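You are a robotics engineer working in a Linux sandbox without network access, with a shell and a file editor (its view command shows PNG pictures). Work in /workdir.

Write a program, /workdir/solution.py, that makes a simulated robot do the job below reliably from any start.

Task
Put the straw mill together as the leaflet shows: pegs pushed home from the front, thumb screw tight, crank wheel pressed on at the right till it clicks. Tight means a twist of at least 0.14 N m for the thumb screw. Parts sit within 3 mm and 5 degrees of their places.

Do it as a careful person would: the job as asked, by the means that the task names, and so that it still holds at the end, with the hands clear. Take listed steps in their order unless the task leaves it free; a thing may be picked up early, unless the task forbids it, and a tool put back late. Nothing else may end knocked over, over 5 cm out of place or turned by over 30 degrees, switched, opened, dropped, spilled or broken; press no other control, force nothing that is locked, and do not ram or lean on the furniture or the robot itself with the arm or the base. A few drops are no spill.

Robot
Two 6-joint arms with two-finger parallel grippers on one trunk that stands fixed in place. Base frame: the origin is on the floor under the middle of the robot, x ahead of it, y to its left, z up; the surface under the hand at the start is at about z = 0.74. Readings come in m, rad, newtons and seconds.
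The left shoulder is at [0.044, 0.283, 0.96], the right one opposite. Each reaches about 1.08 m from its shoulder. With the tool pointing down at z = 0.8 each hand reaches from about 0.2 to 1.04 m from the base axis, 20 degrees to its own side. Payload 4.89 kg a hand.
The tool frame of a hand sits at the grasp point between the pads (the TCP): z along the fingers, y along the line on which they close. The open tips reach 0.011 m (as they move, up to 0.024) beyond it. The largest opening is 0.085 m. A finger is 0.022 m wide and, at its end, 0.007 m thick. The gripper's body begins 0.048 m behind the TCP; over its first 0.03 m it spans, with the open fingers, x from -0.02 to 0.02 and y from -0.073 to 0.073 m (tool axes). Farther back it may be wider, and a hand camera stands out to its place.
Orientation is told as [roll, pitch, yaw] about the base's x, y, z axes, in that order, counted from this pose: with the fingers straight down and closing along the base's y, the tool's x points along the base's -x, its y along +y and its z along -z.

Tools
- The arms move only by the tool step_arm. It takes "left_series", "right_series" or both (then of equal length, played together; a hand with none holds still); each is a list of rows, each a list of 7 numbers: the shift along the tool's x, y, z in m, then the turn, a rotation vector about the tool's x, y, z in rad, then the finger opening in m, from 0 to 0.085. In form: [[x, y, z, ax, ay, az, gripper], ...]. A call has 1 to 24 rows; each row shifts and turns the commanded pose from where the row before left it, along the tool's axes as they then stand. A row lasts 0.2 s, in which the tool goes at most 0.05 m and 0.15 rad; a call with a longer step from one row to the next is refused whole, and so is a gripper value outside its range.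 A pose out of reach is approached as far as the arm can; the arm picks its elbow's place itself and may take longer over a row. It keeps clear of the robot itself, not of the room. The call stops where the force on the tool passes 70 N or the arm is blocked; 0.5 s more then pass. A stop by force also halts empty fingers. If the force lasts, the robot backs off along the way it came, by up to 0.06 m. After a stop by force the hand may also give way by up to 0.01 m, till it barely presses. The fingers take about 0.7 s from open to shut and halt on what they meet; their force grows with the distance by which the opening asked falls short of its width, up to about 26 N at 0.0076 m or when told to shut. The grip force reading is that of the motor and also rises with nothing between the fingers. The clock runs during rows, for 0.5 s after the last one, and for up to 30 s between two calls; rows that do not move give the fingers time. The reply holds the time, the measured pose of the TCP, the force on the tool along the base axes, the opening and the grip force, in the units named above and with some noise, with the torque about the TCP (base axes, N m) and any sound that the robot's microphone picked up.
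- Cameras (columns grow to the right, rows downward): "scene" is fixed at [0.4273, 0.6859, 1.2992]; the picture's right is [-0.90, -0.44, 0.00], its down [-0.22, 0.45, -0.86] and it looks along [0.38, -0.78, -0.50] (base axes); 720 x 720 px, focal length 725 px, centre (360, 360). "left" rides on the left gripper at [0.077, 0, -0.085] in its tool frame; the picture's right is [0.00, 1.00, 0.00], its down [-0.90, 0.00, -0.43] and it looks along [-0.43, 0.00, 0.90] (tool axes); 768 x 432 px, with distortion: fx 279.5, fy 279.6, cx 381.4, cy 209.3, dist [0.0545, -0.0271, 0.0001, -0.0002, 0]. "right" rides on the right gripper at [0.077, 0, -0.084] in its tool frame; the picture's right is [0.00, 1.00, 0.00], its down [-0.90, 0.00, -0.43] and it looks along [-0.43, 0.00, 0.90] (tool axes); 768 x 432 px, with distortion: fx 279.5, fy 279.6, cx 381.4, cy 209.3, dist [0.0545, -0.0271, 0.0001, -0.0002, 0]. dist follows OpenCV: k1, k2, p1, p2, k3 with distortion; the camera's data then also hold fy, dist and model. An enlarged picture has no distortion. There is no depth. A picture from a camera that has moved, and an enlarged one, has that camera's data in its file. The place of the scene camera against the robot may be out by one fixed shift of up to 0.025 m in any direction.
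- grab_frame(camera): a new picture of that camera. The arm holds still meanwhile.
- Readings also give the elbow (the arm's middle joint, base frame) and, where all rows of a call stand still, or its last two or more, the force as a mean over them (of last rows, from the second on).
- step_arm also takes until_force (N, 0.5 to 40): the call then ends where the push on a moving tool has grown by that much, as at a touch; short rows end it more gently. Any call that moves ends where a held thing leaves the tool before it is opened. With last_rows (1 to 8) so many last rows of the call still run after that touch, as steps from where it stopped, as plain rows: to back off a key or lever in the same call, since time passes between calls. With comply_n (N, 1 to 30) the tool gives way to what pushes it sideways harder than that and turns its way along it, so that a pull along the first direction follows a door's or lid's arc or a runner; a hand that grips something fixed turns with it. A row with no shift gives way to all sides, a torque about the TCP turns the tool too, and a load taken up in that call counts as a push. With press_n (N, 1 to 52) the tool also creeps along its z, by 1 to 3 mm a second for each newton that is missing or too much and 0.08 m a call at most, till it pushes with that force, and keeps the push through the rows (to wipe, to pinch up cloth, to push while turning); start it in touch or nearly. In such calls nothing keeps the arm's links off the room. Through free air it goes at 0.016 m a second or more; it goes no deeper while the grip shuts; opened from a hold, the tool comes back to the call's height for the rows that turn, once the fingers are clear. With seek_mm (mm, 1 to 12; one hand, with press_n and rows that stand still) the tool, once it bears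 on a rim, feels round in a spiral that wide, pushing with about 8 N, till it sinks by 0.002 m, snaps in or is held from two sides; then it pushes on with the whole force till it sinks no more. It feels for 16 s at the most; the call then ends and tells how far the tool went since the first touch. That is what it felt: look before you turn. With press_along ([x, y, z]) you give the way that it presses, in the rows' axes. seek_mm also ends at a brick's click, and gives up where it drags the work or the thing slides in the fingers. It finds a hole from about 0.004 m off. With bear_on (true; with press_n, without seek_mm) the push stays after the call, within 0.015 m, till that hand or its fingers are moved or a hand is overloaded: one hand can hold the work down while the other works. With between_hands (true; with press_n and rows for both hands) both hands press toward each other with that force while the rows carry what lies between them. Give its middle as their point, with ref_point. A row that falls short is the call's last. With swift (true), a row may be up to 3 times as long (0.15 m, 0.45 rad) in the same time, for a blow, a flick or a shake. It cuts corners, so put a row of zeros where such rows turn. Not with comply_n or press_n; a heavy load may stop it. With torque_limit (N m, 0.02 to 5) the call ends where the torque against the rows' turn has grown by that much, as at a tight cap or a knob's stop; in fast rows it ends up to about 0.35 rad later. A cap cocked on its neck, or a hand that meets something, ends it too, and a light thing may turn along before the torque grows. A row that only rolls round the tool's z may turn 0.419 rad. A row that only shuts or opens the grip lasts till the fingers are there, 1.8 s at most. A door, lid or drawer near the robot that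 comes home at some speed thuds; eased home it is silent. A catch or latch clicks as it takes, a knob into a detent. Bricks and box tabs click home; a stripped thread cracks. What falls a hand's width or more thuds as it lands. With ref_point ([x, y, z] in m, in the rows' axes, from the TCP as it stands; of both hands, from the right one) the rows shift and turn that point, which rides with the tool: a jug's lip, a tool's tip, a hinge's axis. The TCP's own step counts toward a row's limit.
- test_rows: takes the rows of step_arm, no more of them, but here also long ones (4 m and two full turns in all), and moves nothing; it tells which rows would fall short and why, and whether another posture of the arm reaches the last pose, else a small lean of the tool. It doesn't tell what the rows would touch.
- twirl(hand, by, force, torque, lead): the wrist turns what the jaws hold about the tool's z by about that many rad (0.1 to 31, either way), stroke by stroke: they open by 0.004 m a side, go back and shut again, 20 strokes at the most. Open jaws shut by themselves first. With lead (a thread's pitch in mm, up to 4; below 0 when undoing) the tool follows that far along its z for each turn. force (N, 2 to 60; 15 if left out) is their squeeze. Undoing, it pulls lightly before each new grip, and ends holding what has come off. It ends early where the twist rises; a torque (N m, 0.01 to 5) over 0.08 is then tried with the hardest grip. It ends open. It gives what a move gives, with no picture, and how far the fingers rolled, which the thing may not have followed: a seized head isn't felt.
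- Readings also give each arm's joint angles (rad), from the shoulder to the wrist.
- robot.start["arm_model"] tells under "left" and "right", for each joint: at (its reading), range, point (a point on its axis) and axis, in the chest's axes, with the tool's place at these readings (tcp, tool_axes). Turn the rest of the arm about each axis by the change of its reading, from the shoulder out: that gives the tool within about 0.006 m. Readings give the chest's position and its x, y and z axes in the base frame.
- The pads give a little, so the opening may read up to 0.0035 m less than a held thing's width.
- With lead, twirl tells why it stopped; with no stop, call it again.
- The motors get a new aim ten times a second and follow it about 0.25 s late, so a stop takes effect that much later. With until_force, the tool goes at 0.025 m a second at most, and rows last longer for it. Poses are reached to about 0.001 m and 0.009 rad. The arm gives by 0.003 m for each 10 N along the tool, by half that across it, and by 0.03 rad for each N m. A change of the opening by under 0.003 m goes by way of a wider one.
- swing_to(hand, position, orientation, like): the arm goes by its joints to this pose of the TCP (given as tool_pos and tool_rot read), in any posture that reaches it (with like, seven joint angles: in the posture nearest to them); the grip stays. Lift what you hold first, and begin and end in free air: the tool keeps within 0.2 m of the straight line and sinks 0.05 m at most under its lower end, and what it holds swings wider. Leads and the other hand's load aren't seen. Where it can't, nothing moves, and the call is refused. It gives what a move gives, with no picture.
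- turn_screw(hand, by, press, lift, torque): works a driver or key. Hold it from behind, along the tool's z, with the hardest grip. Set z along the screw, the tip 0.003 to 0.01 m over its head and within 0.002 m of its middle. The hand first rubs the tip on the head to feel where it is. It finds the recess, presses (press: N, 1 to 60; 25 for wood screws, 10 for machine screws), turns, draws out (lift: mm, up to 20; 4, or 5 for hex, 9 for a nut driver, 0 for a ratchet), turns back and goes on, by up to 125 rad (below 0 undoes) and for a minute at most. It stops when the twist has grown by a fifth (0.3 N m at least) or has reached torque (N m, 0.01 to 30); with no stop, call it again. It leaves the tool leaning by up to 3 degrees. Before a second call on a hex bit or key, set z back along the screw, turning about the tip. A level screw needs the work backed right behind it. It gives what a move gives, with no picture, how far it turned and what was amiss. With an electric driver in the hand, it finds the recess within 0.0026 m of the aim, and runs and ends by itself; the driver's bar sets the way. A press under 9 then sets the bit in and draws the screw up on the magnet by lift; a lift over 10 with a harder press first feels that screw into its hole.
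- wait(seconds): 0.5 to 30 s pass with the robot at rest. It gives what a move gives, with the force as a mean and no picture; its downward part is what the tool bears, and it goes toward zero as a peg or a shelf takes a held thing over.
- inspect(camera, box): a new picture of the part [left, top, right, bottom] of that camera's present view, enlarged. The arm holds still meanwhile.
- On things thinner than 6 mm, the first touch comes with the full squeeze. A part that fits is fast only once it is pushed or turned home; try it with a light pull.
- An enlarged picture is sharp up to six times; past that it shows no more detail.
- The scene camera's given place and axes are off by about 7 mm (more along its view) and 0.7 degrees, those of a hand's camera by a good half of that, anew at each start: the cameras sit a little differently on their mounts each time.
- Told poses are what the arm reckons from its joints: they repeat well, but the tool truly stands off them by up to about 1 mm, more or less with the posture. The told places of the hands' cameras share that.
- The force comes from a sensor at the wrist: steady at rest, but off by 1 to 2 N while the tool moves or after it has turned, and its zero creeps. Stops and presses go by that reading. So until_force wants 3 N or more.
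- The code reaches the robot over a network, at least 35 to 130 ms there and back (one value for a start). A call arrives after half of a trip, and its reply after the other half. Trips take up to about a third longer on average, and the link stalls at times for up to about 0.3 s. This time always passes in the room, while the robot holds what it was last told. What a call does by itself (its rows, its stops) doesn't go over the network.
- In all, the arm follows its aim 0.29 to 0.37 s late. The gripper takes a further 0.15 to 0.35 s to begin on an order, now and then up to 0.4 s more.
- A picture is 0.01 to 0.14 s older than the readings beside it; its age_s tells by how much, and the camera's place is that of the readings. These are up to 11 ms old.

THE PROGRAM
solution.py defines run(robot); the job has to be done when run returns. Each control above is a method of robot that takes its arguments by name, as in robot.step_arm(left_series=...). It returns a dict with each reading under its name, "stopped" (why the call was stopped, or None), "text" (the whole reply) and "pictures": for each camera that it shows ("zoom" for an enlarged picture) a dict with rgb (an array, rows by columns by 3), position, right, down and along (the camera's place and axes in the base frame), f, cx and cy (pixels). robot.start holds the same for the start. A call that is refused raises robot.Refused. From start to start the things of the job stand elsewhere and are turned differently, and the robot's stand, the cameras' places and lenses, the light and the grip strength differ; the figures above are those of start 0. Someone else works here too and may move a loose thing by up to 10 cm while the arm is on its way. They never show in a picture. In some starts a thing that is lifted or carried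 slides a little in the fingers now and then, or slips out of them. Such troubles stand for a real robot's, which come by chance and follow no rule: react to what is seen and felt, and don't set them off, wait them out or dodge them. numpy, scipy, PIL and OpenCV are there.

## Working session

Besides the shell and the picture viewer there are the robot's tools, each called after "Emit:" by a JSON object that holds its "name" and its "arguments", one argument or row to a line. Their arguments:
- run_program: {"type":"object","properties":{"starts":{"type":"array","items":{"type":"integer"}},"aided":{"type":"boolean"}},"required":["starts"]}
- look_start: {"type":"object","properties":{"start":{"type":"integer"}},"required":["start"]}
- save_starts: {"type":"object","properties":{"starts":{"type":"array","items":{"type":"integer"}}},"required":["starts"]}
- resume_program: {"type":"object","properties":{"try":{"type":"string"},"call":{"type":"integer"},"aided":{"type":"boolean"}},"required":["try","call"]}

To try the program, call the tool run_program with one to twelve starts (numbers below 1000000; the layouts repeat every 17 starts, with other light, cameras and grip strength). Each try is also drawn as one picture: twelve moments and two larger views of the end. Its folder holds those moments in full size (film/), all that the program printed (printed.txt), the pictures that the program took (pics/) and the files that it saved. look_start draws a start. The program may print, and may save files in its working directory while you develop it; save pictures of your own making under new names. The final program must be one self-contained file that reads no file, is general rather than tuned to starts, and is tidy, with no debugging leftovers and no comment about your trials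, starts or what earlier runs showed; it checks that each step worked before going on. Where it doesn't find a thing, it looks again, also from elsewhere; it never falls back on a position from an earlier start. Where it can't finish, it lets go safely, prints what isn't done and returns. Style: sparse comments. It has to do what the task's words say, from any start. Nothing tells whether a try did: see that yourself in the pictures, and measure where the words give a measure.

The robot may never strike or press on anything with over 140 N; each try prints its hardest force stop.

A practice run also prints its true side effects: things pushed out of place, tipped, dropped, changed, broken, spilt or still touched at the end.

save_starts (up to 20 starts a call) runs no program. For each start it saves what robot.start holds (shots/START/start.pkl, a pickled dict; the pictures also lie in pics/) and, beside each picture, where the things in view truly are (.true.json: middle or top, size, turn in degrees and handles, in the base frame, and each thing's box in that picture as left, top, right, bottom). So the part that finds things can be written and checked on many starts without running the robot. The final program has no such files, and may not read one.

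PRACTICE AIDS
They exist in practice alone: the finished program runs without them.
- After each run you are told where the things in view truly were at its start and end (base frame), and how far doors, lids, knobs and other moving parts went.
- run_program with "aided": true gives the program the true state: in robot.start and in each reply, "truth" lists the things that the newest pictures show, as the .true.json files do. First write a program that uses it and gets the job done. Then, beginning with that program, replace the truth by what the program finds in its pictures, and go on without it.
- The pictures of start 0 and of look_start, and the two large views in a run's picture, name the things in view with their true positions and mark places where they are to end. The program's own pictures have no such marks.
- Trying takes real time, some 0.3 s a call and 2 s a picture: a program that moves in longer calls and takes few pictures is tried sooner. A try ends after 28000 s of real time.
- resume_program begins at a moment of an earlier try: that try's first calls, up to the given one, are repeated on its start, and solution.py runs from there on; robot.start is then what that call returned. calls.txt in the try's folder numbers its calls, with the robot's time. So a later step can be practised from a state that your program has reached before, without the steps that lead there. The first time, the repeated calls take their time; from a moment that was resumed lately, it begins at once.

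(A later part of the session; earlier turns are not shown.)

Emit:
{"name": "run_program", "arguments": {
  "starts": [54,55,56,57,58,59,62,94],
  "aided": true
}}

```text
start 54: the program ran to its end; ended at 2210 s after 941 calls; force stops 0; side effects: none; picture: runs/031_start54/film.png
truly, at the start (base frame, m): long pale roller middle [0.885, 0.123, 0.765], turned 110.0 degrees; short dark roller middle [0.96, 0.152, 0.765], turned 100.0 degrees; brass saddle middle [0.765, -0.047, 0.753], turned 60.0 degrees; beech bridge middle [1.086, -0.463, 0.749], turned 138.0 degrees; locking peg middle [0.78, -0.281, 0.749], turned 100.0 degrees; straw guide middle [0.723, 0.09, 0.75], turned 179.0 degrees; locking peg middle [0.966, -0.372, 0.749], turned -87.0 degrees; straw guide middle [0.954, 0.288, 0.75], turned 41.0 degrees; thumb screw middle [0.92, -0.301, 0.762], turned 100.0 degrees; crank wheel middle [0.797, -0.42, 0.76], turned -93.0 degrees; screw block middle [0.87, -0.45, 0.752], turned -90.0 degrees
truly, at the end (base frame, m): long pale roller middle [0.89, -0.138, 0.792], turned 0.0 degrees; short dark roller middle [0.889, -0.129, 0.832], turned 180.0 degrees; brass saddle middle [0.89, -0.129, 0.85], turned 90.0 degrees; beech bridge middle [0.89, -0.13, 0.878], turned -90.0 degrees; locking peg middle [0.88, -0.184, 0.878], turned -90.0 degrees; straw guide middle [0.834, -0.13, 0.804], turned -90.0 degrees; locking peg middle [0.88, -0.074, 0.878], turned -90.0 degrees; straw guide middle [0.946, -0.13, 0.804], turned -90.0 degrees; thumb screw middle [0.89, -0.13, 0.886], turned 2.0 degrees; crank wheel middle [0.89, -0.218, 0.792], turned 5.0 degrees
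pale roller: dropped for the test
dark roller: dropped for the test
saddle: dropped for the test
bridge: the bridge slipped out of the fingers
thumb screw: dropped for the test
back guide: the guide slipped out of the fingers
back guide: the guide slipped out of the fingers
front guide: the guide slipped out of the fingers
crank wheel: dropped for the test

start 55: the program ran to its end; ended at 1662 s after 722 calls; force stops 0; side effects: none; picture: runs/031_start55/film.png
truly, at the start (base frame, m): long pale roller middle [0.935, 0.154, 0.765], turned 62.0 degrees; short dark roller middle [1.006, 0.117, 0.765], turned 52.0 degrees; brass saddle middle [0.798, 0.093, 0.753], turned -36.0 degrees; beech bridge middle [0.721, -0.126, 0.749], turned 123.0 degrees; locking peg middle [0.772, -0.238, 0.749], turned -75.0 degrees; straw guide middle [0.773, 0.237, 0.75], turned 25.0 degrees; locking peg middle [0.945, -0.223, 0.749], turned -88.0 degrees; straw guide middle [0.878, 0.33, 0.75], turned -2.0 degrees; thumb screw middle [0.883, -0.425, 0.766], turned -165.0 degrees; crank wheel middle [0.791, -0.463, 0.76], turned -41.0 degrees; screw block middle [0.883, -0.425, 0.752], turned -75.0 degrees
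truly, at the end (base frame, m): long pale roller middle [0.89, -0.088, 0.792], turned 0.0 degrees; short dark roller middle [0.889, -0.079, 0.831], turned 0.0 degrees; brass saddle middle [0.89, -0.079, 0.85], turned 90.0 degrees; beech bridge middle [0.89, -0.08, 0.878], turned -90.0 degrees; locking peg middle [0.88, -0.025, 0.878], turned -90.0 degrees; straw guide middle [0.946, -0.08, 0.804], turned 89.0 degrees; locking peg middle [0.88, -0.134, 0.878], turned -90.0 degrees; straw guide middle [0.834, -0.08, 0.804], turned 90.0 degrees; thumb screw middle [0.89, -0.08, 0.886], turned 102.0 degrees; crank wheel middle [0.89, -0.168, 0.792], turned 1.0 degrees
pale roller: dropped for the test
right peg: dropped for the test
back guide: dropped for the test
front guide: dropped for the test
crank wheel: dropped for the test

start 56: the program ran to its end; ended at 277 s after 107 calls; force stops 0; side effects: none; picture: runs/031_start56/film.png
truly, at the start (base frame, m): long pale roller middle [0.824, 0.121, 0.765], turned 89.0 degrees; short dark roller middle [0.904, 0.12, 0.765], turned 79.0 degrees; brass saddle middle [0.704, 0.134, 0.753], turned 27.0 degrees; beech bridge middle [0.93, -0.424, 0.749], turned 115.0 degrees; locking peg middle [0.835, -0.288, 0.749], turned 52.0 degrees; straw guide middle [1.01, 0.108, 0.75], turned -71.0 degrees; locking peg middle [0.698, -0.339, 0.749], turned -96.0 degrees; straw guide middle [0.682, 0.232, 0.75], turned 129.0 degrees; thumb screw middle [0.817, -0.416, 0.762], turned 45.0 degrees; crank wheel middle [0.712, -0.408, 0.76], turned -118.0 degrees; screw block middle [0.82, -0.448, 0.752], turned -111.0 degrees
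truly, at the end (base frame, m): long pale roller middle [0.84, -0.138, 0.889], turned -6.0 degrees; short dark roller middle [0.904, 0.122, 0.765], turned 173.0 degrees; brass saddle middle [0.697, 0.14, 0.753], turned 37.0 degrees; beech bridge middle [0.93, -0.424, 0.749], turned 115.0 degrees; locking peg middle [0.835, -0.288, 0.749], turned 52.0 degrees; straw guide middle [1.01, 0.108, 0.75], turned -71.0 degrees; locking peg middle [0.698, -0.339, 0.749], turned -96.0 degrees; straw guide middle [0.682, 0.232, 0.75], turned 129.0 degrees; thumb screw middle [0.817, -0.416, 0.762], turned 45.0 degrees; crank wheel middle [0.712, -0.408, 0.76], turned -118.0 degrees
pale roller: dropped for the test
pale roller: the pale roller has shifted too far in the fingers
pale roller: there is no room to set the pale roller down
pale roller: there is no room to set the pale roller down
pale roller: there is no room to set the pale roller down
pale roller: there is no room to set the pale roller down
pale roller: there is no room to set the pale roller down
the pale roller could not be put in
Stopped: Setback('there is no room to set the pale roller down')

start 57: the program ran to its end; ended at 1104 s after 497 calls; force stops 0; side effects: mill bridge was dropped, not set down; mill idler was dropped, not set down; mill saddle was dropped, not set down; picture: runs/031_start57/film.png
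truly, at the start (base frame, m): long pale roller middle [0.836, 0.151, 0.765], turned 79.0 degrees; short dark roller middle [0.916, 0.137, 0.765], turned 69.0 degrees; brass saddle middle [0.727, -0.028, 0.753], turned 106.0 degrees; beech bridge middle [1.06, -0.436, 0.749], turned -122.0 degrees; locking peg middle [0.726, -0.215, 0.749], turned 79.0 degrees; straw guide middle [1.05, 0.108, 0.75], turned -74.0 degrees; locking peg middle [0.749, -0.34, 0.749], turned -106.0 degrees; straw guide middle [0.71, 0.176, 0.75], turned 25.0 degrees; thumb screw middle [0.894, -0.409, 0.766], turned -175.0 degrees; crank wheel middle [0.769, -0.435, 0.76], turned -20.0 degrees
truly, at the end (base frame, m): long pale roller middle [0.89, -0.14, 0.792], turned 180.0 degrees; short dark roller middle [0.891, -0.129, 0.832], turned -180.0 degrees; brass saddle middle [0.89, -0.13, 0.85], turned 90.0 degrees; beech bridge middle [0.89, -0.13, 0.878], turned -90.0 degrees; locking peg middle [0.88, -0.076, 0.878], turned -90.0 degrees; straw guide middle [1.05, 0.108, 0.75], turned -74.0 degrees; locking peg middle [0.777, -0.169, 0.755], turned -126.0 degrees; straw guide middle [0.71, 0.176, 0.75], turned 25.0 degrees; thumb screw middle [0.894, -0.409, 0.766], turned -175.0 degrees; crank wheel middle [0.769, -0.435, 0.76], turned -20.0 degrees
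dark roller: dropped for the test
saddle: the fingers met something on the way to the saddle
saddle: dropped for the test
bridge: dropped for the test
left peg: dropped for the test
right peg: no way was found to bring the right peg in
right peg: no way was found to bring the right peg in
right peg: no way was found to bring the right peg in
right peg: no way was found to bring the right peg in
right peg: no way was found to bring the right peg in
the right peg could not be put in

start 58: the program ran to its end; ended at 911 s after 395 calls; force stops 0; side effects: none; picture: runs/031_start58/film.png
truly, at the start (base frame, m): long pale roller middle [0.845, 0.181, 0.765], turned 115.0 degrees; short dark roller middle [0.918, 0.215, 0.765], turned 105.0 degrees; brass saddle middle [0.688, 0.106, 0.753], turned -144.0 degrees; beech bridge middle [0.655, -0.258, 0.749], turned -72.0 degrees; locking peg middle [0.846, -0.238, 0.749], turned -67.0 degrees; straw guide middle [0.814, 0.316, 0.75], turned 106.0 degrees; locking peg middle [0.859, -0.299, 0.749], turned -81.0 degrees; straw guide middle [0.965, 0.057, 0.75], turned 13.0 degrees; thumb screw middle [0.853, -0.375, 0.762], turned 138.0 degrees; crank wheel middle [0.755, -0.367, 0.76], turned -94.0 degrees; screw block middle [0.866, -0.407, 0.752], turned -101.0 degrees; beaded caul middle [0.71, -0.655, 0.747], turned -90.0 degrees
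truly, at the end (base frame, m): long pale roller middle [0.84, -0.09, 0.792], turned 180.0 degrees; short dark roller middle [0.84, -0.08, 0.832], turned 0.0 degrees; brass saddle middle [0.84, -0.081, 0.85], turned 90.0 degrees; beech bridge middle [0.84, -0.081, 0.878], turned -90.0 degrees; locking peg middle [0.83, -0.026, 0.878], turned -90.0 degrees; straw guide middle [0.814, 0.316, 0.75], turned 106.0 degrees; locking peg middle [0.759, -0.291, 0.749], turned -78.0 degrees; straw guide middle [0.965, 0.057, 0.75], turned 13.0 degrees; thumb screw middle [0.853, -0.375, 0.762], turned 138.0 degrees; crank wheel middle [0.755, -0.367, 0.76], turned -94.0 degrees
pale roller: dropped for the test
bridge: dropped for the test
left peg: dropped for the test
right peg: no way was found to bring the right peg in
right peg: no way was found to bring the right peg in
right peg: no way was found to bring the right peg in
right peg: no way was found to bring the right peg in
right peg: no way was found to bring the right peg in
the right peg could not be put in

start 59: the program ran to its end; ended at 1820 s after 796 calls; force stops 0; side effects: none; picture: runs/031_start59/film.png
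truly, at the start (base frame, m): long pale roller middle [0.78, 0.192, 0.765], turned 64.0 degrees; short dark roller middle [0.853, 0.158, 0.765], turned 55.0 degrees; brass saddle middle [0.739, 0.008, 0.753], turned 103.0 degrees; beech bridge middle [0.957, -0.228, 0.749], turned 102.0 degrees; locking peg middle [0.715, -0.104, 0.749], turned 72.0 degrees; straw guide middle [0.76, 0.337, 0.75], turned -140.0 degrees; locking peg middle [0.839, -0.172, 0.749], turned -105.0 degrees; straw guide middle [0.954, 0.27, 0.75], turned 98.0 degrees; thumb screw middle [0.9, -0.382, 0.762], turned -136.0 degrees; crank wheel middle [0.808, -0.351, 0.76], turned -66.0 degrees; roller rest middle [0.819, 0.179, 0.745], turned -121.0 degrees; screw block middle [0.927, -0.358, 0.752], turned -78.0 degrees
truly, at the end (base frame, m): long pale roller middle [0.89, -0.038, 0.792], turned 180.0 degrees; short dark roller middle [0.891, -0.029, 0.832], turned 180.0 degrees; brass saddle middle [0.89, -0.03, 0.85], turned -90.0 degrees; beech bridge middle [0.89, -0.03, 0.878], turned -90.0 degrees; locking peg middle [0.88, -0.085, 0.878], turned -90.0 degrees; straw guide middle [0.946, -0.03, 0.804], turned 90.0 degrees; locking peg middle [0.88, 0.025, 0.878], turned -90.0 degrees; straw guide middle [0.834, -0.03, 0.804], turned 90.0 degrees; thumb screw middle [0.89, -0.03, 0.886], turned -179.0 degrees; crank wheel middle [0.89, -0.118, 0.792], turned 2.0 degrees
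pale roller: dropped for the test
dark roller: dropped for the test
right peg: dropped for the test
front guide: dropped for the test
crank wheel: dropped for the test

start 62: the program ran to its end; ended at 3209 s after 1300 calls; force stops 0; side effects: mill drive was dropped, not set down; mill bridge was dropped, not set down; mill screw was dropped, not set down; picture: runs/031_start62/film.png
truly, at the start (base frame, m): long pale roller middle [0.814, 0.238, 0.765], turned 97.0 degrees; short dark roller middle [0.893, 0.249, 0.765], turned 87.0 degrees; brass saddle middle [0.913, 0.076, 0.753], turned 167.0 degrees; beech bridge middle [0.934, -0.394, 0.749], turned -154.0 degrees; locking peg middle [0.891, -0.15, 0.749], turned -95.0 degrees; straw guide middle [0.706, 0.066, 0.75], turned -114.0 degrees; locking peg middle [0.746, -0.2, 0.749], turned -93.0 degrees; straw guide middle [0.871, 0.379, 0.75], turned -11.0 degrees; thumb screw middle [0.899, -0.265, 0.766], turned -179.0 degrees; crank wheel middle [0.763, -0.292, 0.76], turned -99.0 degrees
truly, at the end (base frame, m): long pale roller middle [0.891, -0.04, 0.792], turned 0.0 degrees; short dark roller middle [0.891, -0.03, 0.832], turned 0.0 degrees; brass saddle middle [0.89, -0.03, 0.85], turned -90.0 degrees; beech bridge middle [0.89, -0.03, 0.878], turned -90.0 degrees; locking peg middle [0.88, 0.025, 0.878], turned -90.0 degrees; straw guide middle [0.189, -0.015, 0.056], turned 76.0 degrees; locking peg middle [0.879, -0.086, 0.878], turned -95.0 degrees; straw guide middle [0.946, -0.031, 0.804], turned 90.0 degrees; thumb screw middle [0.89, -0.03, 0.886], turned -129.0 degrees; crank wheel middle [0.763, -0.292, 0.76], turned -99.0 degrees
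pale roller: dropped for the test
bridge: dropped for the test
left peg: dropped for the test
thumb screw: dropped for the test
back guide: the guide slipped out of the fingers
front guide: no guide is seen
front guide: the guide is not where it was
front guide: the guide is not where it was
front guide: no guide is seen
front guide: no guide is seen
front guide: no guide is seen
front guide: no guide is seen
the front guide could not be put in

start 94: the program ran to its end; ended at 1271 s after 578 calls; force stops 0; side effects: none; picture: runs/031_start94/film.png
truly, at the start (base frame, m): long pale roller middle [0.526, 0.131, 0.765], turned -171.0 degrees; short dark roller middle [0.511, 0.21, 0.765], turned 180.0 degrees; brass saddle middle [0.667, 0.291, 0.753], turned -179.0 degrees; beech bridge middle [0.927, 0.274, 0.749], turned -19.0 degrees; locking peg middle [0.857, 0.173, 0.749], turned -16.0 degrees; straw guide middle [0.615, 0.018, 0.75], turned -146.0 degrees; locking peg middle [0.789, 0.017, 0.749], turned 176.0 degrees; straw guide middle [0.492, 0.035, 0.75], turned 107.0 degrees; thumb screw middle [0.966, 0.19, 0.762], turned -88.0 degrees; crank wheel middle [0.924, 0.019, 0.76], turned 36.0 degrees; roller rest middle [0.514, 0.17, 0.745], turned 4.0 degrees; straw mill leaflet middle [0.858, 0.498, 0.873], turned -6.0 degrees
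truly, at the end (base frame, m): long pale roller middle [0.74, 0.19, 0.792], turned 90.0 degrees; short dark roller middle [0.73, 0.189, 0.832], turned 90.0 degrees; brass saddle middle [0.37, 0.07, 0.753], turned -90.0 degrees; beech bridge middle [0.927, 0.274, 0.749], turned -19.0 degrees; locking peg middle [0.857, 0.173, 0.749], turned -16.0 degrees; straw guide middle [0.615, 0.018, 0.75], turned -146.0 degrees; locking peg middle [0.789, 0.017, 0.749], turned 176.0 degrees; straw guide middle [0.492, 0.033, 0.75], turned 105.0 degrees; thumb screw middle [0.966, 0.19, 0.762], turned -88.0 degrees; crank wheel middle [0.924, 0.019, 0.76], turned 36.0 degrees; roller rest middle [0.515, 0.17, 0.745], turned 4.0 degrees; straw mill leaflet middle [0.858, 0.498, 0.873], turned -6.0 degrees
pale roller: dropped for the test
saddle: dropped for the test
saddle: the left arm was stopped on its way: stopped in row 13 (left hand): the arm was blocked; the commanded pose is now the measured one
saddle: the left arm was stopped on its way: stopped in row 10 (left hand): the arm was blocked; the commanded pose is now the measured one
saddle: the left arm was stopped on its way: stopped in row 11 (left hand): the arm was blocked; the commanded pose is now the measured one
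saddle: the left arm was stopped on its way: stopped in row 11 (left hand): the arm was blocked; the commanded pose is now the measured one
saddle: the left arm was stopped on its way: stopped in row 11 (left hand): the arm was blocked; the commanded pose is now the measured one
saddle: the left arm was stopped on its way: stopped in row 9 (left hand): the arm was blocked (forearm on something outside); the commanded pose is now the measured one
saddle: the left arm was stopped on its way: stopped in row 10 (left hand): the arm was blocked (forearm on something outside); the commanded pose is now the measured one
saddle: the left arm was stopped on its way: stopped in row 11 (left hand): the arm was blocked; the commanded pose is now the measured one
saddle: the fingers did not close on the saddle as they should
saddle: the left arm was stopped on its way: stopped in row 10 (left hand): the arm was blocked; the commanded pose is now the measured one
saddle: the left arm was stopped on its way: stopped in row 11 (left hand): the arm was blocked; the commanded pose is now the measured one
the saddle could not be put in
```

```bash
cd /workdir; ls; wc -l src/*; cat mk.sh; cat mkfinal.sh; ls runs | tail -30
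```

```text
dev
mk.sh
mkfinal.sh
pics
runs
shots
solution.py
src
src_bak_0532
start0
views
   227 src/a_geom.py
   145 src/b_models.py
   205 src/c_fit.py
   197 src/d_find.py
   224 src/e_arm.py
   111 src/f_paths.py
   265 src/g_plan.py
   382 src/h_bench.py
   178 src/j_fitting.py
   236 src/k_job.py
    82 src/p0.py
    40 src/probe1.py
    34 src/probe10.py
    41 src/probe2.py
    14 src/probe3.py
    10 src/probe4.py
    17 src/probe5.py
    32 src/probe6.py
    35 src/probe7.py
    11 src/probe8.py
    43 src/probe9.py
    63 src/y_dev.py
  2592 total
#!/bin/bash
# mk.sh main [checkpoint.pkl]
cd /workdir; cat src/[a-m]_*.py src/y_dev.py > solution.py
[ -n "$2" ] && python -c "import base64,zlib,sys;print('BLOB =',base64.b64encode(zlib.compress(open('$2','rb').read())))" >> solution.py || echo "BLOB = None" >> solution.py
cat src/$1.py >> solution.py; python -c "import solution"
#!/bin/bash
cd /workdir; python - <<'P'
import glob,re
s=''.join(l for f in sorted(glob.glob('src/[a-m]_*.py')) for l in open(f) if '#dbg' not in l)
s=re.sub(r'\n+# ------', '\n\n\n# ------', s); s=re.sub(r'\n{4,}','\n\n\n',s)
open('solution.py','w').write(s)
import ast,collections
t=ast.parse(s); words=collections.Counter(re.findall(r'\w+',s))
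names={n.name for n in ast.walk(t) if isinstance(n,(ast.FunctionDef,ast.ClassDef))}|{n.id for n in ast.walk(t) if isinstance(n,ast.Name) and isinstance(n.ctx,ast.Store)}|{n.attr for n in ast.walk(t) if isinstance(n,ast.Attribute) and isinstance(n.ctx,ast.Store)}|{n.arg for n in ast.walk(t) if isinstance(n,ast.arg)}
print('once:',[n for n in names if words[n]<2])
loads={n.attr for n in ast.walk(t) if isinstance(n,ast.Attribute) and isinstance(n.ctx,ast.Load)}
print('attr never read:',{n.attr for n in ast.walk(t) if isinstance(n,ast.Attribute) and isinstance(n.ctx,ast.Store)}-loads)
for f in ast.walk(t):
    if isinstance(f,ast.FunctionDef):
        st={n.id for n in ast.walk(f) if isinstance(n,ast.Name) and isinstance(n.ctx,ast.Store)}|{a.arg for a in f.args.args}
        ld={n.id for n in ast.walk(f) if isinstance(n,ast.Name) and isinstance(n.ctx,ast.Load)}
        if st-ld-{'_','self'}: print(f.name,st-ld-{'_','self'})
print('long:',[(i+1,len(l)) for i,l in enumerate(s.split('\n')) if len(l)>120])
P
python -c "import solution"; wc solution.py
027_start127
027_start128
027_start129
027_start130
027_start131
028_start130
029_start132
029_start133
029_start134
029_start135
029_start136
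029_start137
029_start138
029_start139
030_start140
030_start141
030_start142
030_start143
030_start144
030_start145
030_start146
030_start147
031_start54
031_start55
031_start56
031_start57
031_start58
031_start59
031_start62
031_start94
```

```bash
cd /workdir; cat src/k_job.py
```

```text
# ---------------------------------------------------------------- the job

class Job:
    def __init__(self, robot):
        self.rig = Rig(robot)
        self.bench = Bench(self.rig)
        self.fittings = collections.Counter()

    def plan(self, part, sources, targets, legs):
        obstacles = Obstacles(self.bench.things(part), self.bench.clutter)
        return Planner(self.rig.hands, part, sources, targets, obstacles).first_leg(legs)

    def choose(self, step):
        """The part to take for this step, and the first leg of its way."""
        bench, plans = self.bench, []
        parts, screens = [b for b in bench.loose if b.kind == step.kind], [bench.mill, *bench.mounted.values()]
        for part in parts:
            T = inv(bench.mill.T) @ part.T
            if step.begun(T):
                places = seats(step, bench.mill.T, screens, [step.nearest_goal(T)])
                leg = self.plan(part, places, places, 1)
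                if leg:
                    note('replan', step.name, leg.hand.side, float(leg.cost), leg.target.short)  #dbg
                    return part, leg
                if step.kind in ('peg', 'screw', 'wheel') or set(STEPS[STEPS.index(step):]) & set(bench.mounted):
                    raise Setback(f'no way was found to push the {step.name} on')
        for legs, count in ((1, 0), (2, 4), (3, 2)):
            for part in parts:
                level = bench.at_rest(part)
                T = part.loosen(part.T if level is None else level, 0, 0).T
                stops = STANCES['wheel'][:2] if part.kind == 'wheel' else [RESTS[part.kind]]
                targets = seats(step, bench.mill.T, screens) + bench.stations(part, stops, count)
                if T[2, 2] < 0.5 and 'roller' not in part.kind and part.kind != 'peg':
                    lying = [] if level is None else resting(part.kind, pose(R=T[:3, :3]))
                    targets += [Handover(part.kind)] + bench.stations(part, lying, count // 2)
                leg = self.plan(part, [on_table(T), on_table(T, 0.7, 7 * MM)], targets, legs)
                plans += [(part, leg)] if leg else []
            if any(leg.cost < 6 * legs for _, leg in plans):
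                break
        if not plans:
            raise Setback(f'no way was found to bring the {step.name} in' if parts else f'no {step.kind} is seen')
        part, leg = min(plans, key=lambda plan: plan[1].cost); note('plan', step.name, leg.hand.side, float(leg.cost), 'seat' if leg.target.seat else 'HANDOVER' if isinstance(leg.target, Handover) else leg.target.T[:3, 3] * 1000, getattr(leg.target, 'short', ''), leg.grip[:3, 3] * 1000, leg.width * 1000, leg.skew)  #dbg
        return min(plans, key=lambda plan: plan[1].cost)

    def pick(self, part, leg):
        """Takes the part up. Returns False, with empty fingers, if it lies otherwise than the plan assumed."""
        bench, hand, planned = self.bench, leg.hand, part.T @ leg.grip
        hand.set_opening(leg.width + leg.source.margin)
        bench.travel(hand, planned @ pose(-HOVER * Z))
        bench.relocate(hand, part)
        if not within(part.T @ leg.grip, planned, 4 * MM, 0.07):
            return False
        self.close_in(part, leg)
        if not hand.shift(LIFT * Z, until_force=15):
            self.let_down(hand, leg.source.margin)
            raise Setback(f'the {part.kind} is caught under something')
        return True

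    def close_in(self, part, leg):
        hand, tool = leg.hand, part.T @ leg.grip
        try:
            hand.line(tool @ pose(-0.035 * Z), 0.01)
            if not hand.line(tool, 4 * MM, until_force=6):
                raise Setback(f'the fingers met something on the way to the {part.kind}')
            self.bench.seize(part, leg)
        except Setback:
            hand.line(tool @ pose(-HOVER * Z))
            raise

    def hand_over(self, part, leg):
        bench, giver, taker, handover = self.bench, leg.hand, self.rig.other(leg.hand), leg.target
        leg = handover.next_leg(leg, taker)
        bench.sight(giver)
        T = handover.meeting(giver, leg, bench.free_spots(part, 3), Obstacles(bench.things(), bench.clutter))
        if T is None:
            raise Setback(f'there is no room to pass the {part.kind} from hand to hand')
        bench.travel(giver, T @ giver.grip)
        bench.sight(giver)
        taker.set_opening(leg.width + handover.margin)
        bench.move(taker, part.T @ leg.grip @ pose(-HOVER * Z))
        bench.examine([self.rig.shoot(taker, apply(part.T, part.shape.corners))], part)
        self.close_in(part, leg)
        giver.load = None
        giver.set_opening(giver.width + handover.margin)
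        giver.line(giver.aim @ pose(-HOVER * Z), 0.01)
        bench.park(giver)
        bench.sight(taker)
        self.free_hands()

    def let_down(self, hand, margin):
        """Lowers the load until it touches, lets go of it and draws back."""
        height = apply(hand.aim @ inv(hand.grip), hand.load.shape.corners)[:, 2].min() - TABLE
        hand.shift(-(height + 2 * MM) * Z, 1.5 * MM, until_force=4)
        note('  down', (apply(hand.T @ inv(hand.grip), hand.load.shape.corners)[:, 2].min() - TABLE) * 1000, hand.force, self.rig.state['stopped'])  #dbg
        self.bench.loose.append(hand.load.loosen(hand.T @ inv(hand.grip), 0, 0))
        hand.load = None
        hand.set_opening(hand.width + margin + MM)
        hand.line(hand.aim @ pose(-HOVER * Z), 0.012)

    def set_down(self, hand, place):
        part, tool = hand.load, place.T @ hand.grip
        self.bench.travel(hand, pose(LIFT * Z) @ tool)
        hand.line(pose(0.012 * Z) @ tool, 5 * MM, until_force=6)
        self.let_down(hand, place.margin)
        self.bench.relocate(hand, part.loosen(place.T, 0, 0))

    def mount(self, step, part, leg):
        bench, hand = self.bench, leg.hand
        fitting = Fitting(bench, hand, step, leg.target)
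        self.fittings[step] += 1
        try:
            if leg.source.seat:
                fitting.take_hold(part, leg)
            else:
                bench.sight(hand)
                fitting.bring()
            fitting.insert()
            fitting.release()
        finally:
            fitting.withdraw()
        if not bench.examine(bench.glance(hand, part), part) and not bench.examine(bench.round_mill(), part):
            raise Setback(f'the {step.name} is not seen in its place')

    def free_hands(self):
        """Sets down whatever is still held, the right way up if that can be done."""
        for hand in self.rig.hands:
            if hand.load:
                part, obstacles = hand.load, Obstacles(self.bench.things(), self.bench.clutter)
                part.loosen(hand.T @ inv(hand.grip), 0, 0)
                others = [stance @ A for stance in STANCES[part.kind] for A in EITHER_WAY]
                hanging = resting(part.kind, pose(R=DOWN) @ inv(hand.grip))
                places = [place for stances in ([RESTS[part.kind]], others, hanging)
                          for place in sorted(self.bench.stations(part, stances, 6),
                                              key=lambda p: p.cost + offset(p.T, part.T)[1])]
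                places += [on_table(pose(0.03 * Z) @ place.T) for place in places[::-1]]
                place = next((p for p in places if p.admits(hand, obstacles)), None)
                if place is None:
                    raise Setback(f'there is no room to set the {part.kind} down')
                self.set_down(hand, place)

    def advance(self, step):
        """Brings the step's part one leg on, and counts the step as done if the part then sits in its place."""
        if not self.settle(step, step.kind not in ('screw', 'wheel')):
            part, leg = self.choose(step)
            if not leg.source.seat and not self.pick(part, leg):
                return
            if leg.target.seat:
                self.mount(step, part, leg)
                self.settle(step, True)
            elif isinstance(leg.target, Handover):
                self.hand_over(part, leg)
            else:
                self.set_down(leg.hand, leg.target)

    def sits(self, step, part):
        """A peg that keeps rolling in its hole is in the end left as it lies."""
        proud = 2.6 * MM if step in self.bench.mounted and step.kind != 'peg' else 1.3 * MM
        return step.seated(inv(self.bench.mill.T) @ part.T, proud, step.kind != 'peg' or self.fittings[step] < 6)

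    def settle(self, step, fast):
        for part in self.bench.loose:
            if fast and part.kind == step.kind and self.sits(step, part):
                self.bench.loose.remove(part)
                self.bench.mounted[step] = part
                return True
        return False

    def carry_out(self, step):
        troubled, setbacks = False, collections.Counter()
        for _ in range(14):
            try:
                checkpoint(self, troubled=troubled)  #dbg
                if troubled:
                    self.free_hands()
                    self.bench.search([s.kind for s in STEPS if s not in self.bench.mounted])
                self.advance(step)
                troubled = False
            except Setback as setback:
                note('SETBACK', setback)  #dbg
                print(f'{step.name}: {setback}')
                troubled = True
                setbacks[str(setback)] += 1
            if step in self.bench.mounted:
                return
            if max(setbacks.values(), default=0) > 4:
                break
        raise Setback(f'the {step.name} could not be put in')

    def check(self):
        """Looks the whole mill over, and takes back the steps whose parts no longer sit right."""
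        views = self.bench.round_mill()
        for step, part in list(self.bench.mounted.items()):
            self.bench.examine(views, part)
            if not self.sits(step, part):
                self.bench.loose.append(self.bench.mounted.pop(step))

    def undone(self):
        return [step for step in STEPS if step not in self.bench.mounted]

    def assemble(self):
        for _ in range(3):
            for step in self.undone():
                self.carry_out(step)
            self.check()
            if not self.undone():
                return

    def stand_back(self):
        """Empties the hands, if need be onto whatever lies below them, and draws both arms back."""
        with reported():
            self.free_hands()
        for hand in self.rig.hands:
            with reported():
                if hand.load:
                    self.let_down(hand, 8 * MM)
                self.bench.park(hand)


@contextlib.contextmanager
def reported():
    try:
        yield
    except Exception as error:
        print(f'Stopped: {error!r}')


def run(robot):
    job = Job(robot)
    with reported():
        job.bench.survey()
        job.assemble()
    job.stand_back()
    undone = ', '.join(step.name for step in job.undone())
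    print(f'Not done: {undone}.' if undone else 'The straw mill is put together.')
```

```bash
cd /workdir; cat src/g_plan.py
```

```text
# ---------------------------------------------------------------- choosing grips

TIGHT, ROOMY = 1.5 * MM, 7 * MM
HOVER, LIFT = 0.06, 0.04
ALL_ROUND = range(-180, 180, 10)
ROLLER_GRIPS = [(turned(X, range(-30, 31, 6)), 40, 0, range(-21, 22, 7), range(-35, 36, 7), (6, 9)),
                (turned(X, range(-30, 31, 15)), 40, 0, (-40, -30, 30, 40), range(-60, 61, 15), (6, 9)),
                (turned(X, range(-30, 31, 15)), 12, 0, (-68, -60, 60, 68), range(-60, 61, 15), (5, 9))]
# The frames in which the fingers close along y, the width, the height of the spot gripped,
# its shifts along x, the tool's leans about y, and how far the tips go past the spot.
GRIPS = {
    'pale roller': ROLLER_GRIPS,
    'dark roller': ROLLER_GRIPS,
    'saddle': [([np.eye(4)], 11.6, 20.5, range(-24, 25, 6), ALL_ROUND, (0, 3, 6, 10)),
               ([pose(20.5 * MM * Z, rot(X * np.pi / 2))], 10, 0, range(-22, 23, 11), ALL_ROUND, (0, 3, 6)),
               ([np.eye(4)], 11.6, 11, (-55, 55), ALL_ROUND, (0, 3, 6))],
    'bridge': [([np.eye(4)], 32, 9, range(-30, 31, 6), ALL_ROUND, (-3, -1, 1, 3, 5, 6.5)),
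               ([pose(9 * MM * Z, rot(X * np.pi / 2))], 18, 0, range(-30, 31, 15), ALL_ROUND, (-6, 0, 6)),
               ([np.eye(4)], 20, 9, (-60, 60), ALL_ROUND, (-1, 2, 5))],
    'peg': [([A @ turn(Z * np.pi / 2) for A in turned(Y, (0, 90))], 18, 0, (-20, -17, -14, -11), ALL_ROUND,
             (-1, 1, 3, 5, 6.5)),
            ([A @ turn(Z * np.pi / 2) for A in turned(Y, (0, 90))], 6, 0, (18,), ALL_ROUND, (5,))],
    'screw': [(turned(Z, range(0, 180, 30)), 31, 38, (0,), range(-180, 180, 5), (3, 6)),
              (turned(Z, range(0, 180, 30)), 7.6, 10, (0,), range(100, 261, 10), (2, 6))],
    'guide': [(turned(Z, [90]), 54, 11, range(-20, 21, 10), range(-180, 180, 6), (-2, 1, 4, 6.5, 8.5)),
              (turned(Z, (90, 270)), 54, 11, range(11, 24), range(-20, -7), (-5, -3.5, -2)),
              ([np.eye(4)], 60, 8, (-12, 0, 12), ALL_ROUND, (-2, 1, 5))],
    'wheel': [(turned(Z, range(0, 180, 15)), 56, 10, (-3, 0, 3), range(-180, 180, 10), (-2, 0, 2, 4, 7))],
}


class Grips:
    """The ways to hold a part: the tool's poses in the part's frame, the widths, and how poor each hold is.

    Grips that meet the part askew reach farther, but are only good for bringing it to a better place.
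    """

    def __init__(self, kind):
        shape, rows = SHAPES[kind], []
        for frames, width, height, shifts, leans, depths in GRIPS[kind]:
            tip = tip_reach(width * MM)
            leaning = [L @ F @ pose(R=DOWN) for L in turned(Y, leans) for F in EITHER_WAY]
            pad = np.array(list(itertools.product(range(-10, 11, 2), [width / 2 - 1], np.arange(-24.5, 0)))) * MM
            for shift, L, depth in itertools.product(shifts, leaning, depths):
                tips = pose((shift * MM, 0, height * MM)) @ L @ pose(Z * depth * MM)
                cover = np.sum(shape.distance(apply(frames[0] @ tips, pad)) < 0)
                rows += [(F @ tips, tip, width * MM, cover, (shift - np.mean(shifts)) / 25) for F in frames]
        best = max(row[3] for row in rows)
        rows = [(tips, tip, width, 2.5 * (1 - cover / best) ** 2 + (45 / cover) ** 2 + lever ** 2, 0)
                for tips, tip, width, cover, lever in rows if cover > 30]
        sound = [row for row in rows if row[3] < 1.5]
        some = np.random.default_rng(0).permutation(len(sound))[:800]
        rows += [(tips @ turn(X * np.radians(skew)), tip, width + 0.4 * MM * abs(skew), cost + 1 + abs(skew) / 10, skew)
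                 for tips, tip, width, cost, _ in (sound[k] for k in some) for skew in (-20, -10, 10, 20)]
        self.T = np.array([tips @ pose(-tip * Z) for tips, tip, *_ in rows])
        self.width, self.cost, self.skew = np.array([row[2:] for row in rows]).T
        self.inverse, self.middle, self.skin = np.linalg.inv(self.T), shape.middle, shape.skin
        self.groups = [(w, self.width == w) for w in np.unique(self.width)]

    def cramp(self, point, margin, back=0.0):
        """For each grip, the cost of the hand's nearness to a point in the part's frame."""
        local, gap = self.inverse[:, :3] @ np.r_[point, 1] + back * Z, np.empty(len(self.T))
        for width, k in self.groups:
            gap[k] = gripper(width + margin).distance(local[k])
        return np.where(gap > TIGHT, 3 * ramp(gap, ROOMY, TIGHT) ** 2, np.inf)

    def fouled(self, k):
        """The grips that the part itself is in the way of, judged by its point nearest to the hand in grip k."""
        gaps = gripper(self.width[k] + 6 * MM).distance(apply(self.inverse[k], self.skin))
        return np.isinf(self.cramp(self.skin[gaps.argmin()], 6 * MM))


grips_of = functools.lru_cache(None)(Grips)


def awkwardness(hand, ways):
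    """The cost to the arm of going through the poses along the first axis."""
    q = hand.ik(ways)
    stretch, roll, fold = q[..., 2].min(0), np.abs(q[..., 5]).max(0), np.abs(q[..., 4] - np.pi / 2).max(0)
    cost = 3 * ramp(stretch, 0.6, 0.25) ** 2 + ramp(roll, 2.6, 2.9) + 2 * ramp(fold, 0.7, 1.1)
    return np.where((stretch > 0.2) & (roll < 2.9) & (np.ptp(q[..., 5], axis=0) < 3), cost, np.inf)


class Place:
    """A pose of a part, with the moves that a hand holding it there has to be free to make."""

    def __init__(self, T, moves, margin, cost, short=None, screens=()):
        self.T, self.moves, self.margin, self.cost = T, moves, margin, cost
        self.seat, self.short, self.screens = short is not None, short, screens

    def ways(self, tool):
        return np.array([M @ tool @ pose(-back * Z) for M, back in self.moves])

    def leans(self, grips):
        """For each grip, the tool's angle to the vertical; infinite where it is too flat or too near the table."""
        tool = self.T @ grips.T
        lean = np.arccos(np.clip(-tool[:, 2, 2], -1, 1))
        usable = (lean < np.radians(75)) & (grips.skew == 0) if self.seat else lean < np.radians(61)
        for width, group in grips.groups:
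            k, corners = usable & group, np.vstack([gripper(width + m).corners for m in (0, self.margin)])
            heights = tool[k, 2, :3] @ corners.T + tool[k, 2, 3:] - TABLE
            usable[k] = (heights > np.where(corners[:, 2] > 0, 1.8 * MM, 0.01)).all(1)
        return np.where(usable, lean, np.inf)

    def strain(self, hands, grips):
        """For each hand and grip, how awkward it is; infinite where it is out of reach."""
        tool, cost = self.T @ grips.T, np.full((len(hands), len(grips.T)), np.inf, np.float32)
        lean = self.leans(grips)
        usable = np.isfinite(lean)
        ways, middle = self.ways(tool[usable]), apply(self.moves[-1][0] @ self.T, grips.middle)
        for hand, row in zip(hands, cost):
            sights = ways[-1, :, :3] @ hand.camera[:, 3] - middle
            hidden = [b.shape.cast(apply(inv(b.T), middle), sights @ b.T[:3, :3]).min(0) < 1 for b in self.screens]
            row[usable] = awkwardness(hand, ways) + lean[usable] ** 2 + 1.5 * np.any(hidden, 0) + self.cost
        return cost

    def admits(self, hand, obstacles):
        """Whether there is reach and room for the hand, with its load as it now sits in the fingers."""
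        ways, shape = self.ways(self.T @ hand.grip), gripper(hand.width + self.margin)
        joints = hand.ik(ways)
        gaps = (min(obstacles.gap(shape, T), obstacles.link_gap(hand, q)) for T, q in zip(ways, joints))
        return not np.isnan(joints).any() and all(gap > 0 for gap in gaps)


def on_table(T, cost=0.0, margin=14 * MM):
    moves = [(pose(up * Z), back) for up, back in ((0, 0), (0.02, 0), (LIFT, 0), (0, 0.025), (0, HOVER))]
    return Place(T, moves, margin, cost)


def seats(step, mill, screens, goals=None):
    """The places at which to let go of a part; one that slides down by itself may be let go a little short."""
    R, places = mill[:3, :3], []
    for short in np.array(step.shorts) * MM:
        shifts = np.linspace(-step.way * short, step.entry, int(step.depth / 0.02) + 2)
        moves = [(pose(R @ (d - shifts[0])), 0) for d in (*shifts, step.standoff)]
        if step.kind == 'screw':
            moves[1:1] = [(mill @ pose(-8 * MM * Z) @ A @ inv(mill), 0) for A in turned(Z, (-50, -25, 0, 25, 50))]
        for G in goals or step.goals:
            knob_up = 5 * ramp(G[2, 0], -1, -0.97) + 0.5 * (1 + G[2, 0]) if step.kind == 'wheel' else 0.0
            places.append(Place(mill @ pose(shifts[0]) @ G, moves, 8 * MM, knob_up + 300 * short, short, screens))
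    return places


Leg = collections.namedtuple('Leg', 'hand grip width skew source target cost')


class Handover:
    """A stop in the air where the other hand takes the part, by a grip that can set it down the right way up."""
    seat, moves, margin = False, None, 12 * MM
    BACKS = (0, 0.025, HOVER)

    def __init__(self, kind):
        self.grips, self.takers = grips_of(kind), {}
        leans = on_table(pose((TABLE - MM) * Z) @ RESTS[kind]).leans(self.grips)
        self.cost = np.where(self.grips.skew, np.inf, self.grips.cost + leans ** 2)

    def splay(self, givers, takers):
        cosine = self.grips.T[givers, :3, 2] @ self.grips.T[takers, :3, 2].T
        return np.where(np.abs(cosine) < 0.52, 4 * cosine ** 2, np.inf) + self.cost[takers]

    def strain(self, hands, grips):
        order = np.argsort(self.cost)
        best = order[np.unique(grips.T[order, :3, 2].round(2), axis=0, return_index=True)[1]]
        return np.tile(np.float32(3 + self.splay(slice(None), best).min(1)), (len(hands), 1))

    def match(self, k):
        """Tells whether this grip leaves room for the other hand, and notes the grip for that one."""
        grips = self.grips
        skin = gripper(grips.width[k] + self.margin).skin
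        points = np.vstack([apply(grips.T[k], skin - back * Z) for back in self.BACKS])
        cost = self.splay(k, slice(None))
        while cost.min() < np.inf:
            taker = cost.argmin()
            shape, local = gripper(grips.width[taker] + self.margin), apply(grips.inverse[taker], points)
            gaps, back = min(((shape.distance(local + b * Z), b) for b in self.BACKS), key=lambda g: g[0].min())
            cost[grips.fouled(taker) | (grips.cramp(points[gaps.argmin()], self.margin, back) > 0.3)] = np.inf
            if cost[taker] < np.inf:
                self.takers[grips.T[k].tobytes()] = taker
                return True
        return False

    def next_leg(self, leg, hand):
        k = self.takers[leg.grip.tobytes()]
        return Leg(hand, self.grips.T[k], self.grips.width[k], 0, self, None, 0)

    def meeting(self, giver, leg, spots, obstacles):
        """The part's pose above one of the spots that is easiest on both arms, or None."""
        right, left = (giver.grip[:3, 2], leg.grip[:3, 2])[::int(giver.mirror[1])]
        across, up = unit(right - left), -unit(right + left)
        level, found = np.array([np.cross(across, up), across, up]), []
        for spot, rise, yaw, pitch in itertools.product(spots, (0.13, 0.22), np.arange(-1.2, 1.3, 0.3), (0, 0.3, 0.6)):
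            R = rot(Z * yaw) @ rot(-Y * pitch) @ level
            T = pose(spot + rise * Z - R @ self.grips.middle, R)
            ways = [(hand, np.array([T @ grip @ pose(-back * Z) for back in self.BACKS]))
                    for hand, grip in ((giver, giver.grip), (leg.hand, leg.grip))]
            found.append((sum(awkwardness(*way) for way in ways) + 4 * rise + abs(yaw) / 2, T, ways))
        for cost, T, ways in sorted(found, key=lambda f: f[0]):
            if cost < np.inf and all(obstacles.arm_gap(hand, tool) > 0.02 for hand, tools in ways for tool in tools):
                return T
        return None


class Planner:
    """Finds the hands, grips and stops on the table that bring a part to a seat. Room is checked only as needed."""

    def __init__(self, hands, part, sources, targets, obstacles):
        self.hands, self.obstacles, self.grips = hands, obstacles, grips_of(part.kind)
        self.places = sources + targets
        self.start = np.float32([0] * len(sources) + [np.inf] * len(targets))
        self.strain = np.array([p.strain(hands, self.grips) for p in self.places])
        self.cramp = np.zeros_like(self.strain[:, :1])
        self.hold = self.grips.cost.astype(np.float32)
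        self.checked = set()

    def check(self, index, h, k):
        """Checks one hold. The nearest point found counts against all other grips as well."""
        self.checked.add((index, h, k))
        place, grips = self.places[index], self.grips
        if isinstance(place, Handover):
            self.strain[index, :, k] += 0 if place.match(k) else np.inf
            return
        ways, shape = place.ways(place.T @ grips.T[k]), gripper(grips.width[k] + place.margin)
        self.hold[grips.fouled(k)] = np.inf
        nearest = [self.obstacles.nearest(shape, T, ROOMY) for T in ways]
        (gap, point), (M, back) = min(zip(nearest, place.moves), key=lambda pair: pair[0][0])
        for other, row, strain in zip(self.places, self.cramp, self.strain):
            if gap < ROOMY and other.moves is place.moves and strain.min() < np.inf:
                row[:] = np.maximum(row, grips.cramp(apply(inv(M @ other.T), point), place.margin, back))
        hand = self.hands[h]
        if gap > TIGHT and min(self.obstacles.link_gap(hand, q) for q in hand.ik(ways)) < 0.012:
            self.strain[index, h, norm(grips.T[:, :3, 2] - grips.T[k, :3, 2]) < 0.01] = np.inf

    def cheapest(self, legs):
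        """The cost of the best way, and its holds (place, hand, grip) in order, as far as is known by now."""
        cost, final = self.strain + self.cramp, np.array([p.seat or isinstance(p, Handover) for p in self.places])
        reached, stages, ends = self.start, [], []
        for _ in range(legs):
            live = np.isfinite(reached)
            carried = (reached[live, None, None] + cost[live]).min(0, initial=np.inf) + self.hold
            stages.append((reached, carried))
            placed = (carried + cost).min((1, 2))
            ends.append(np.where(final, placed, np.inf))
            reached = np.where(final, np.inf, placed)
        last, place = np.unravel_index(np.argmin(ends), (legs, len(cost)))
        total, holds = ends[last][place], []
        for reached, carried in stages[last::-1]:
            h, k = np.unravel_index((carried + cost[place]).argmin(), carried.shape)
            source = (reached + cost[:, h, k]).argmin()
            holds, place = [(source, h, k), (place, h, k)] + holds, source
        return total, holds

    def first_leg(self, legs):
        for _ in range(1500):
            total, holds = self.cheapest(legs)
            if total == np.inf:
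                break
            if self.checked.issuperset(holds):
                (source, h, k), (target, _, _) = holds[:2]
                return Leg(self.hands[h], self.grips.T[k], self.grips.width[k], self.grips.skew[k],
                           self.places[source], self.places[target], total)
            for hold in set(holds) - self.checked:
                self.check(*hold)
        return None
```

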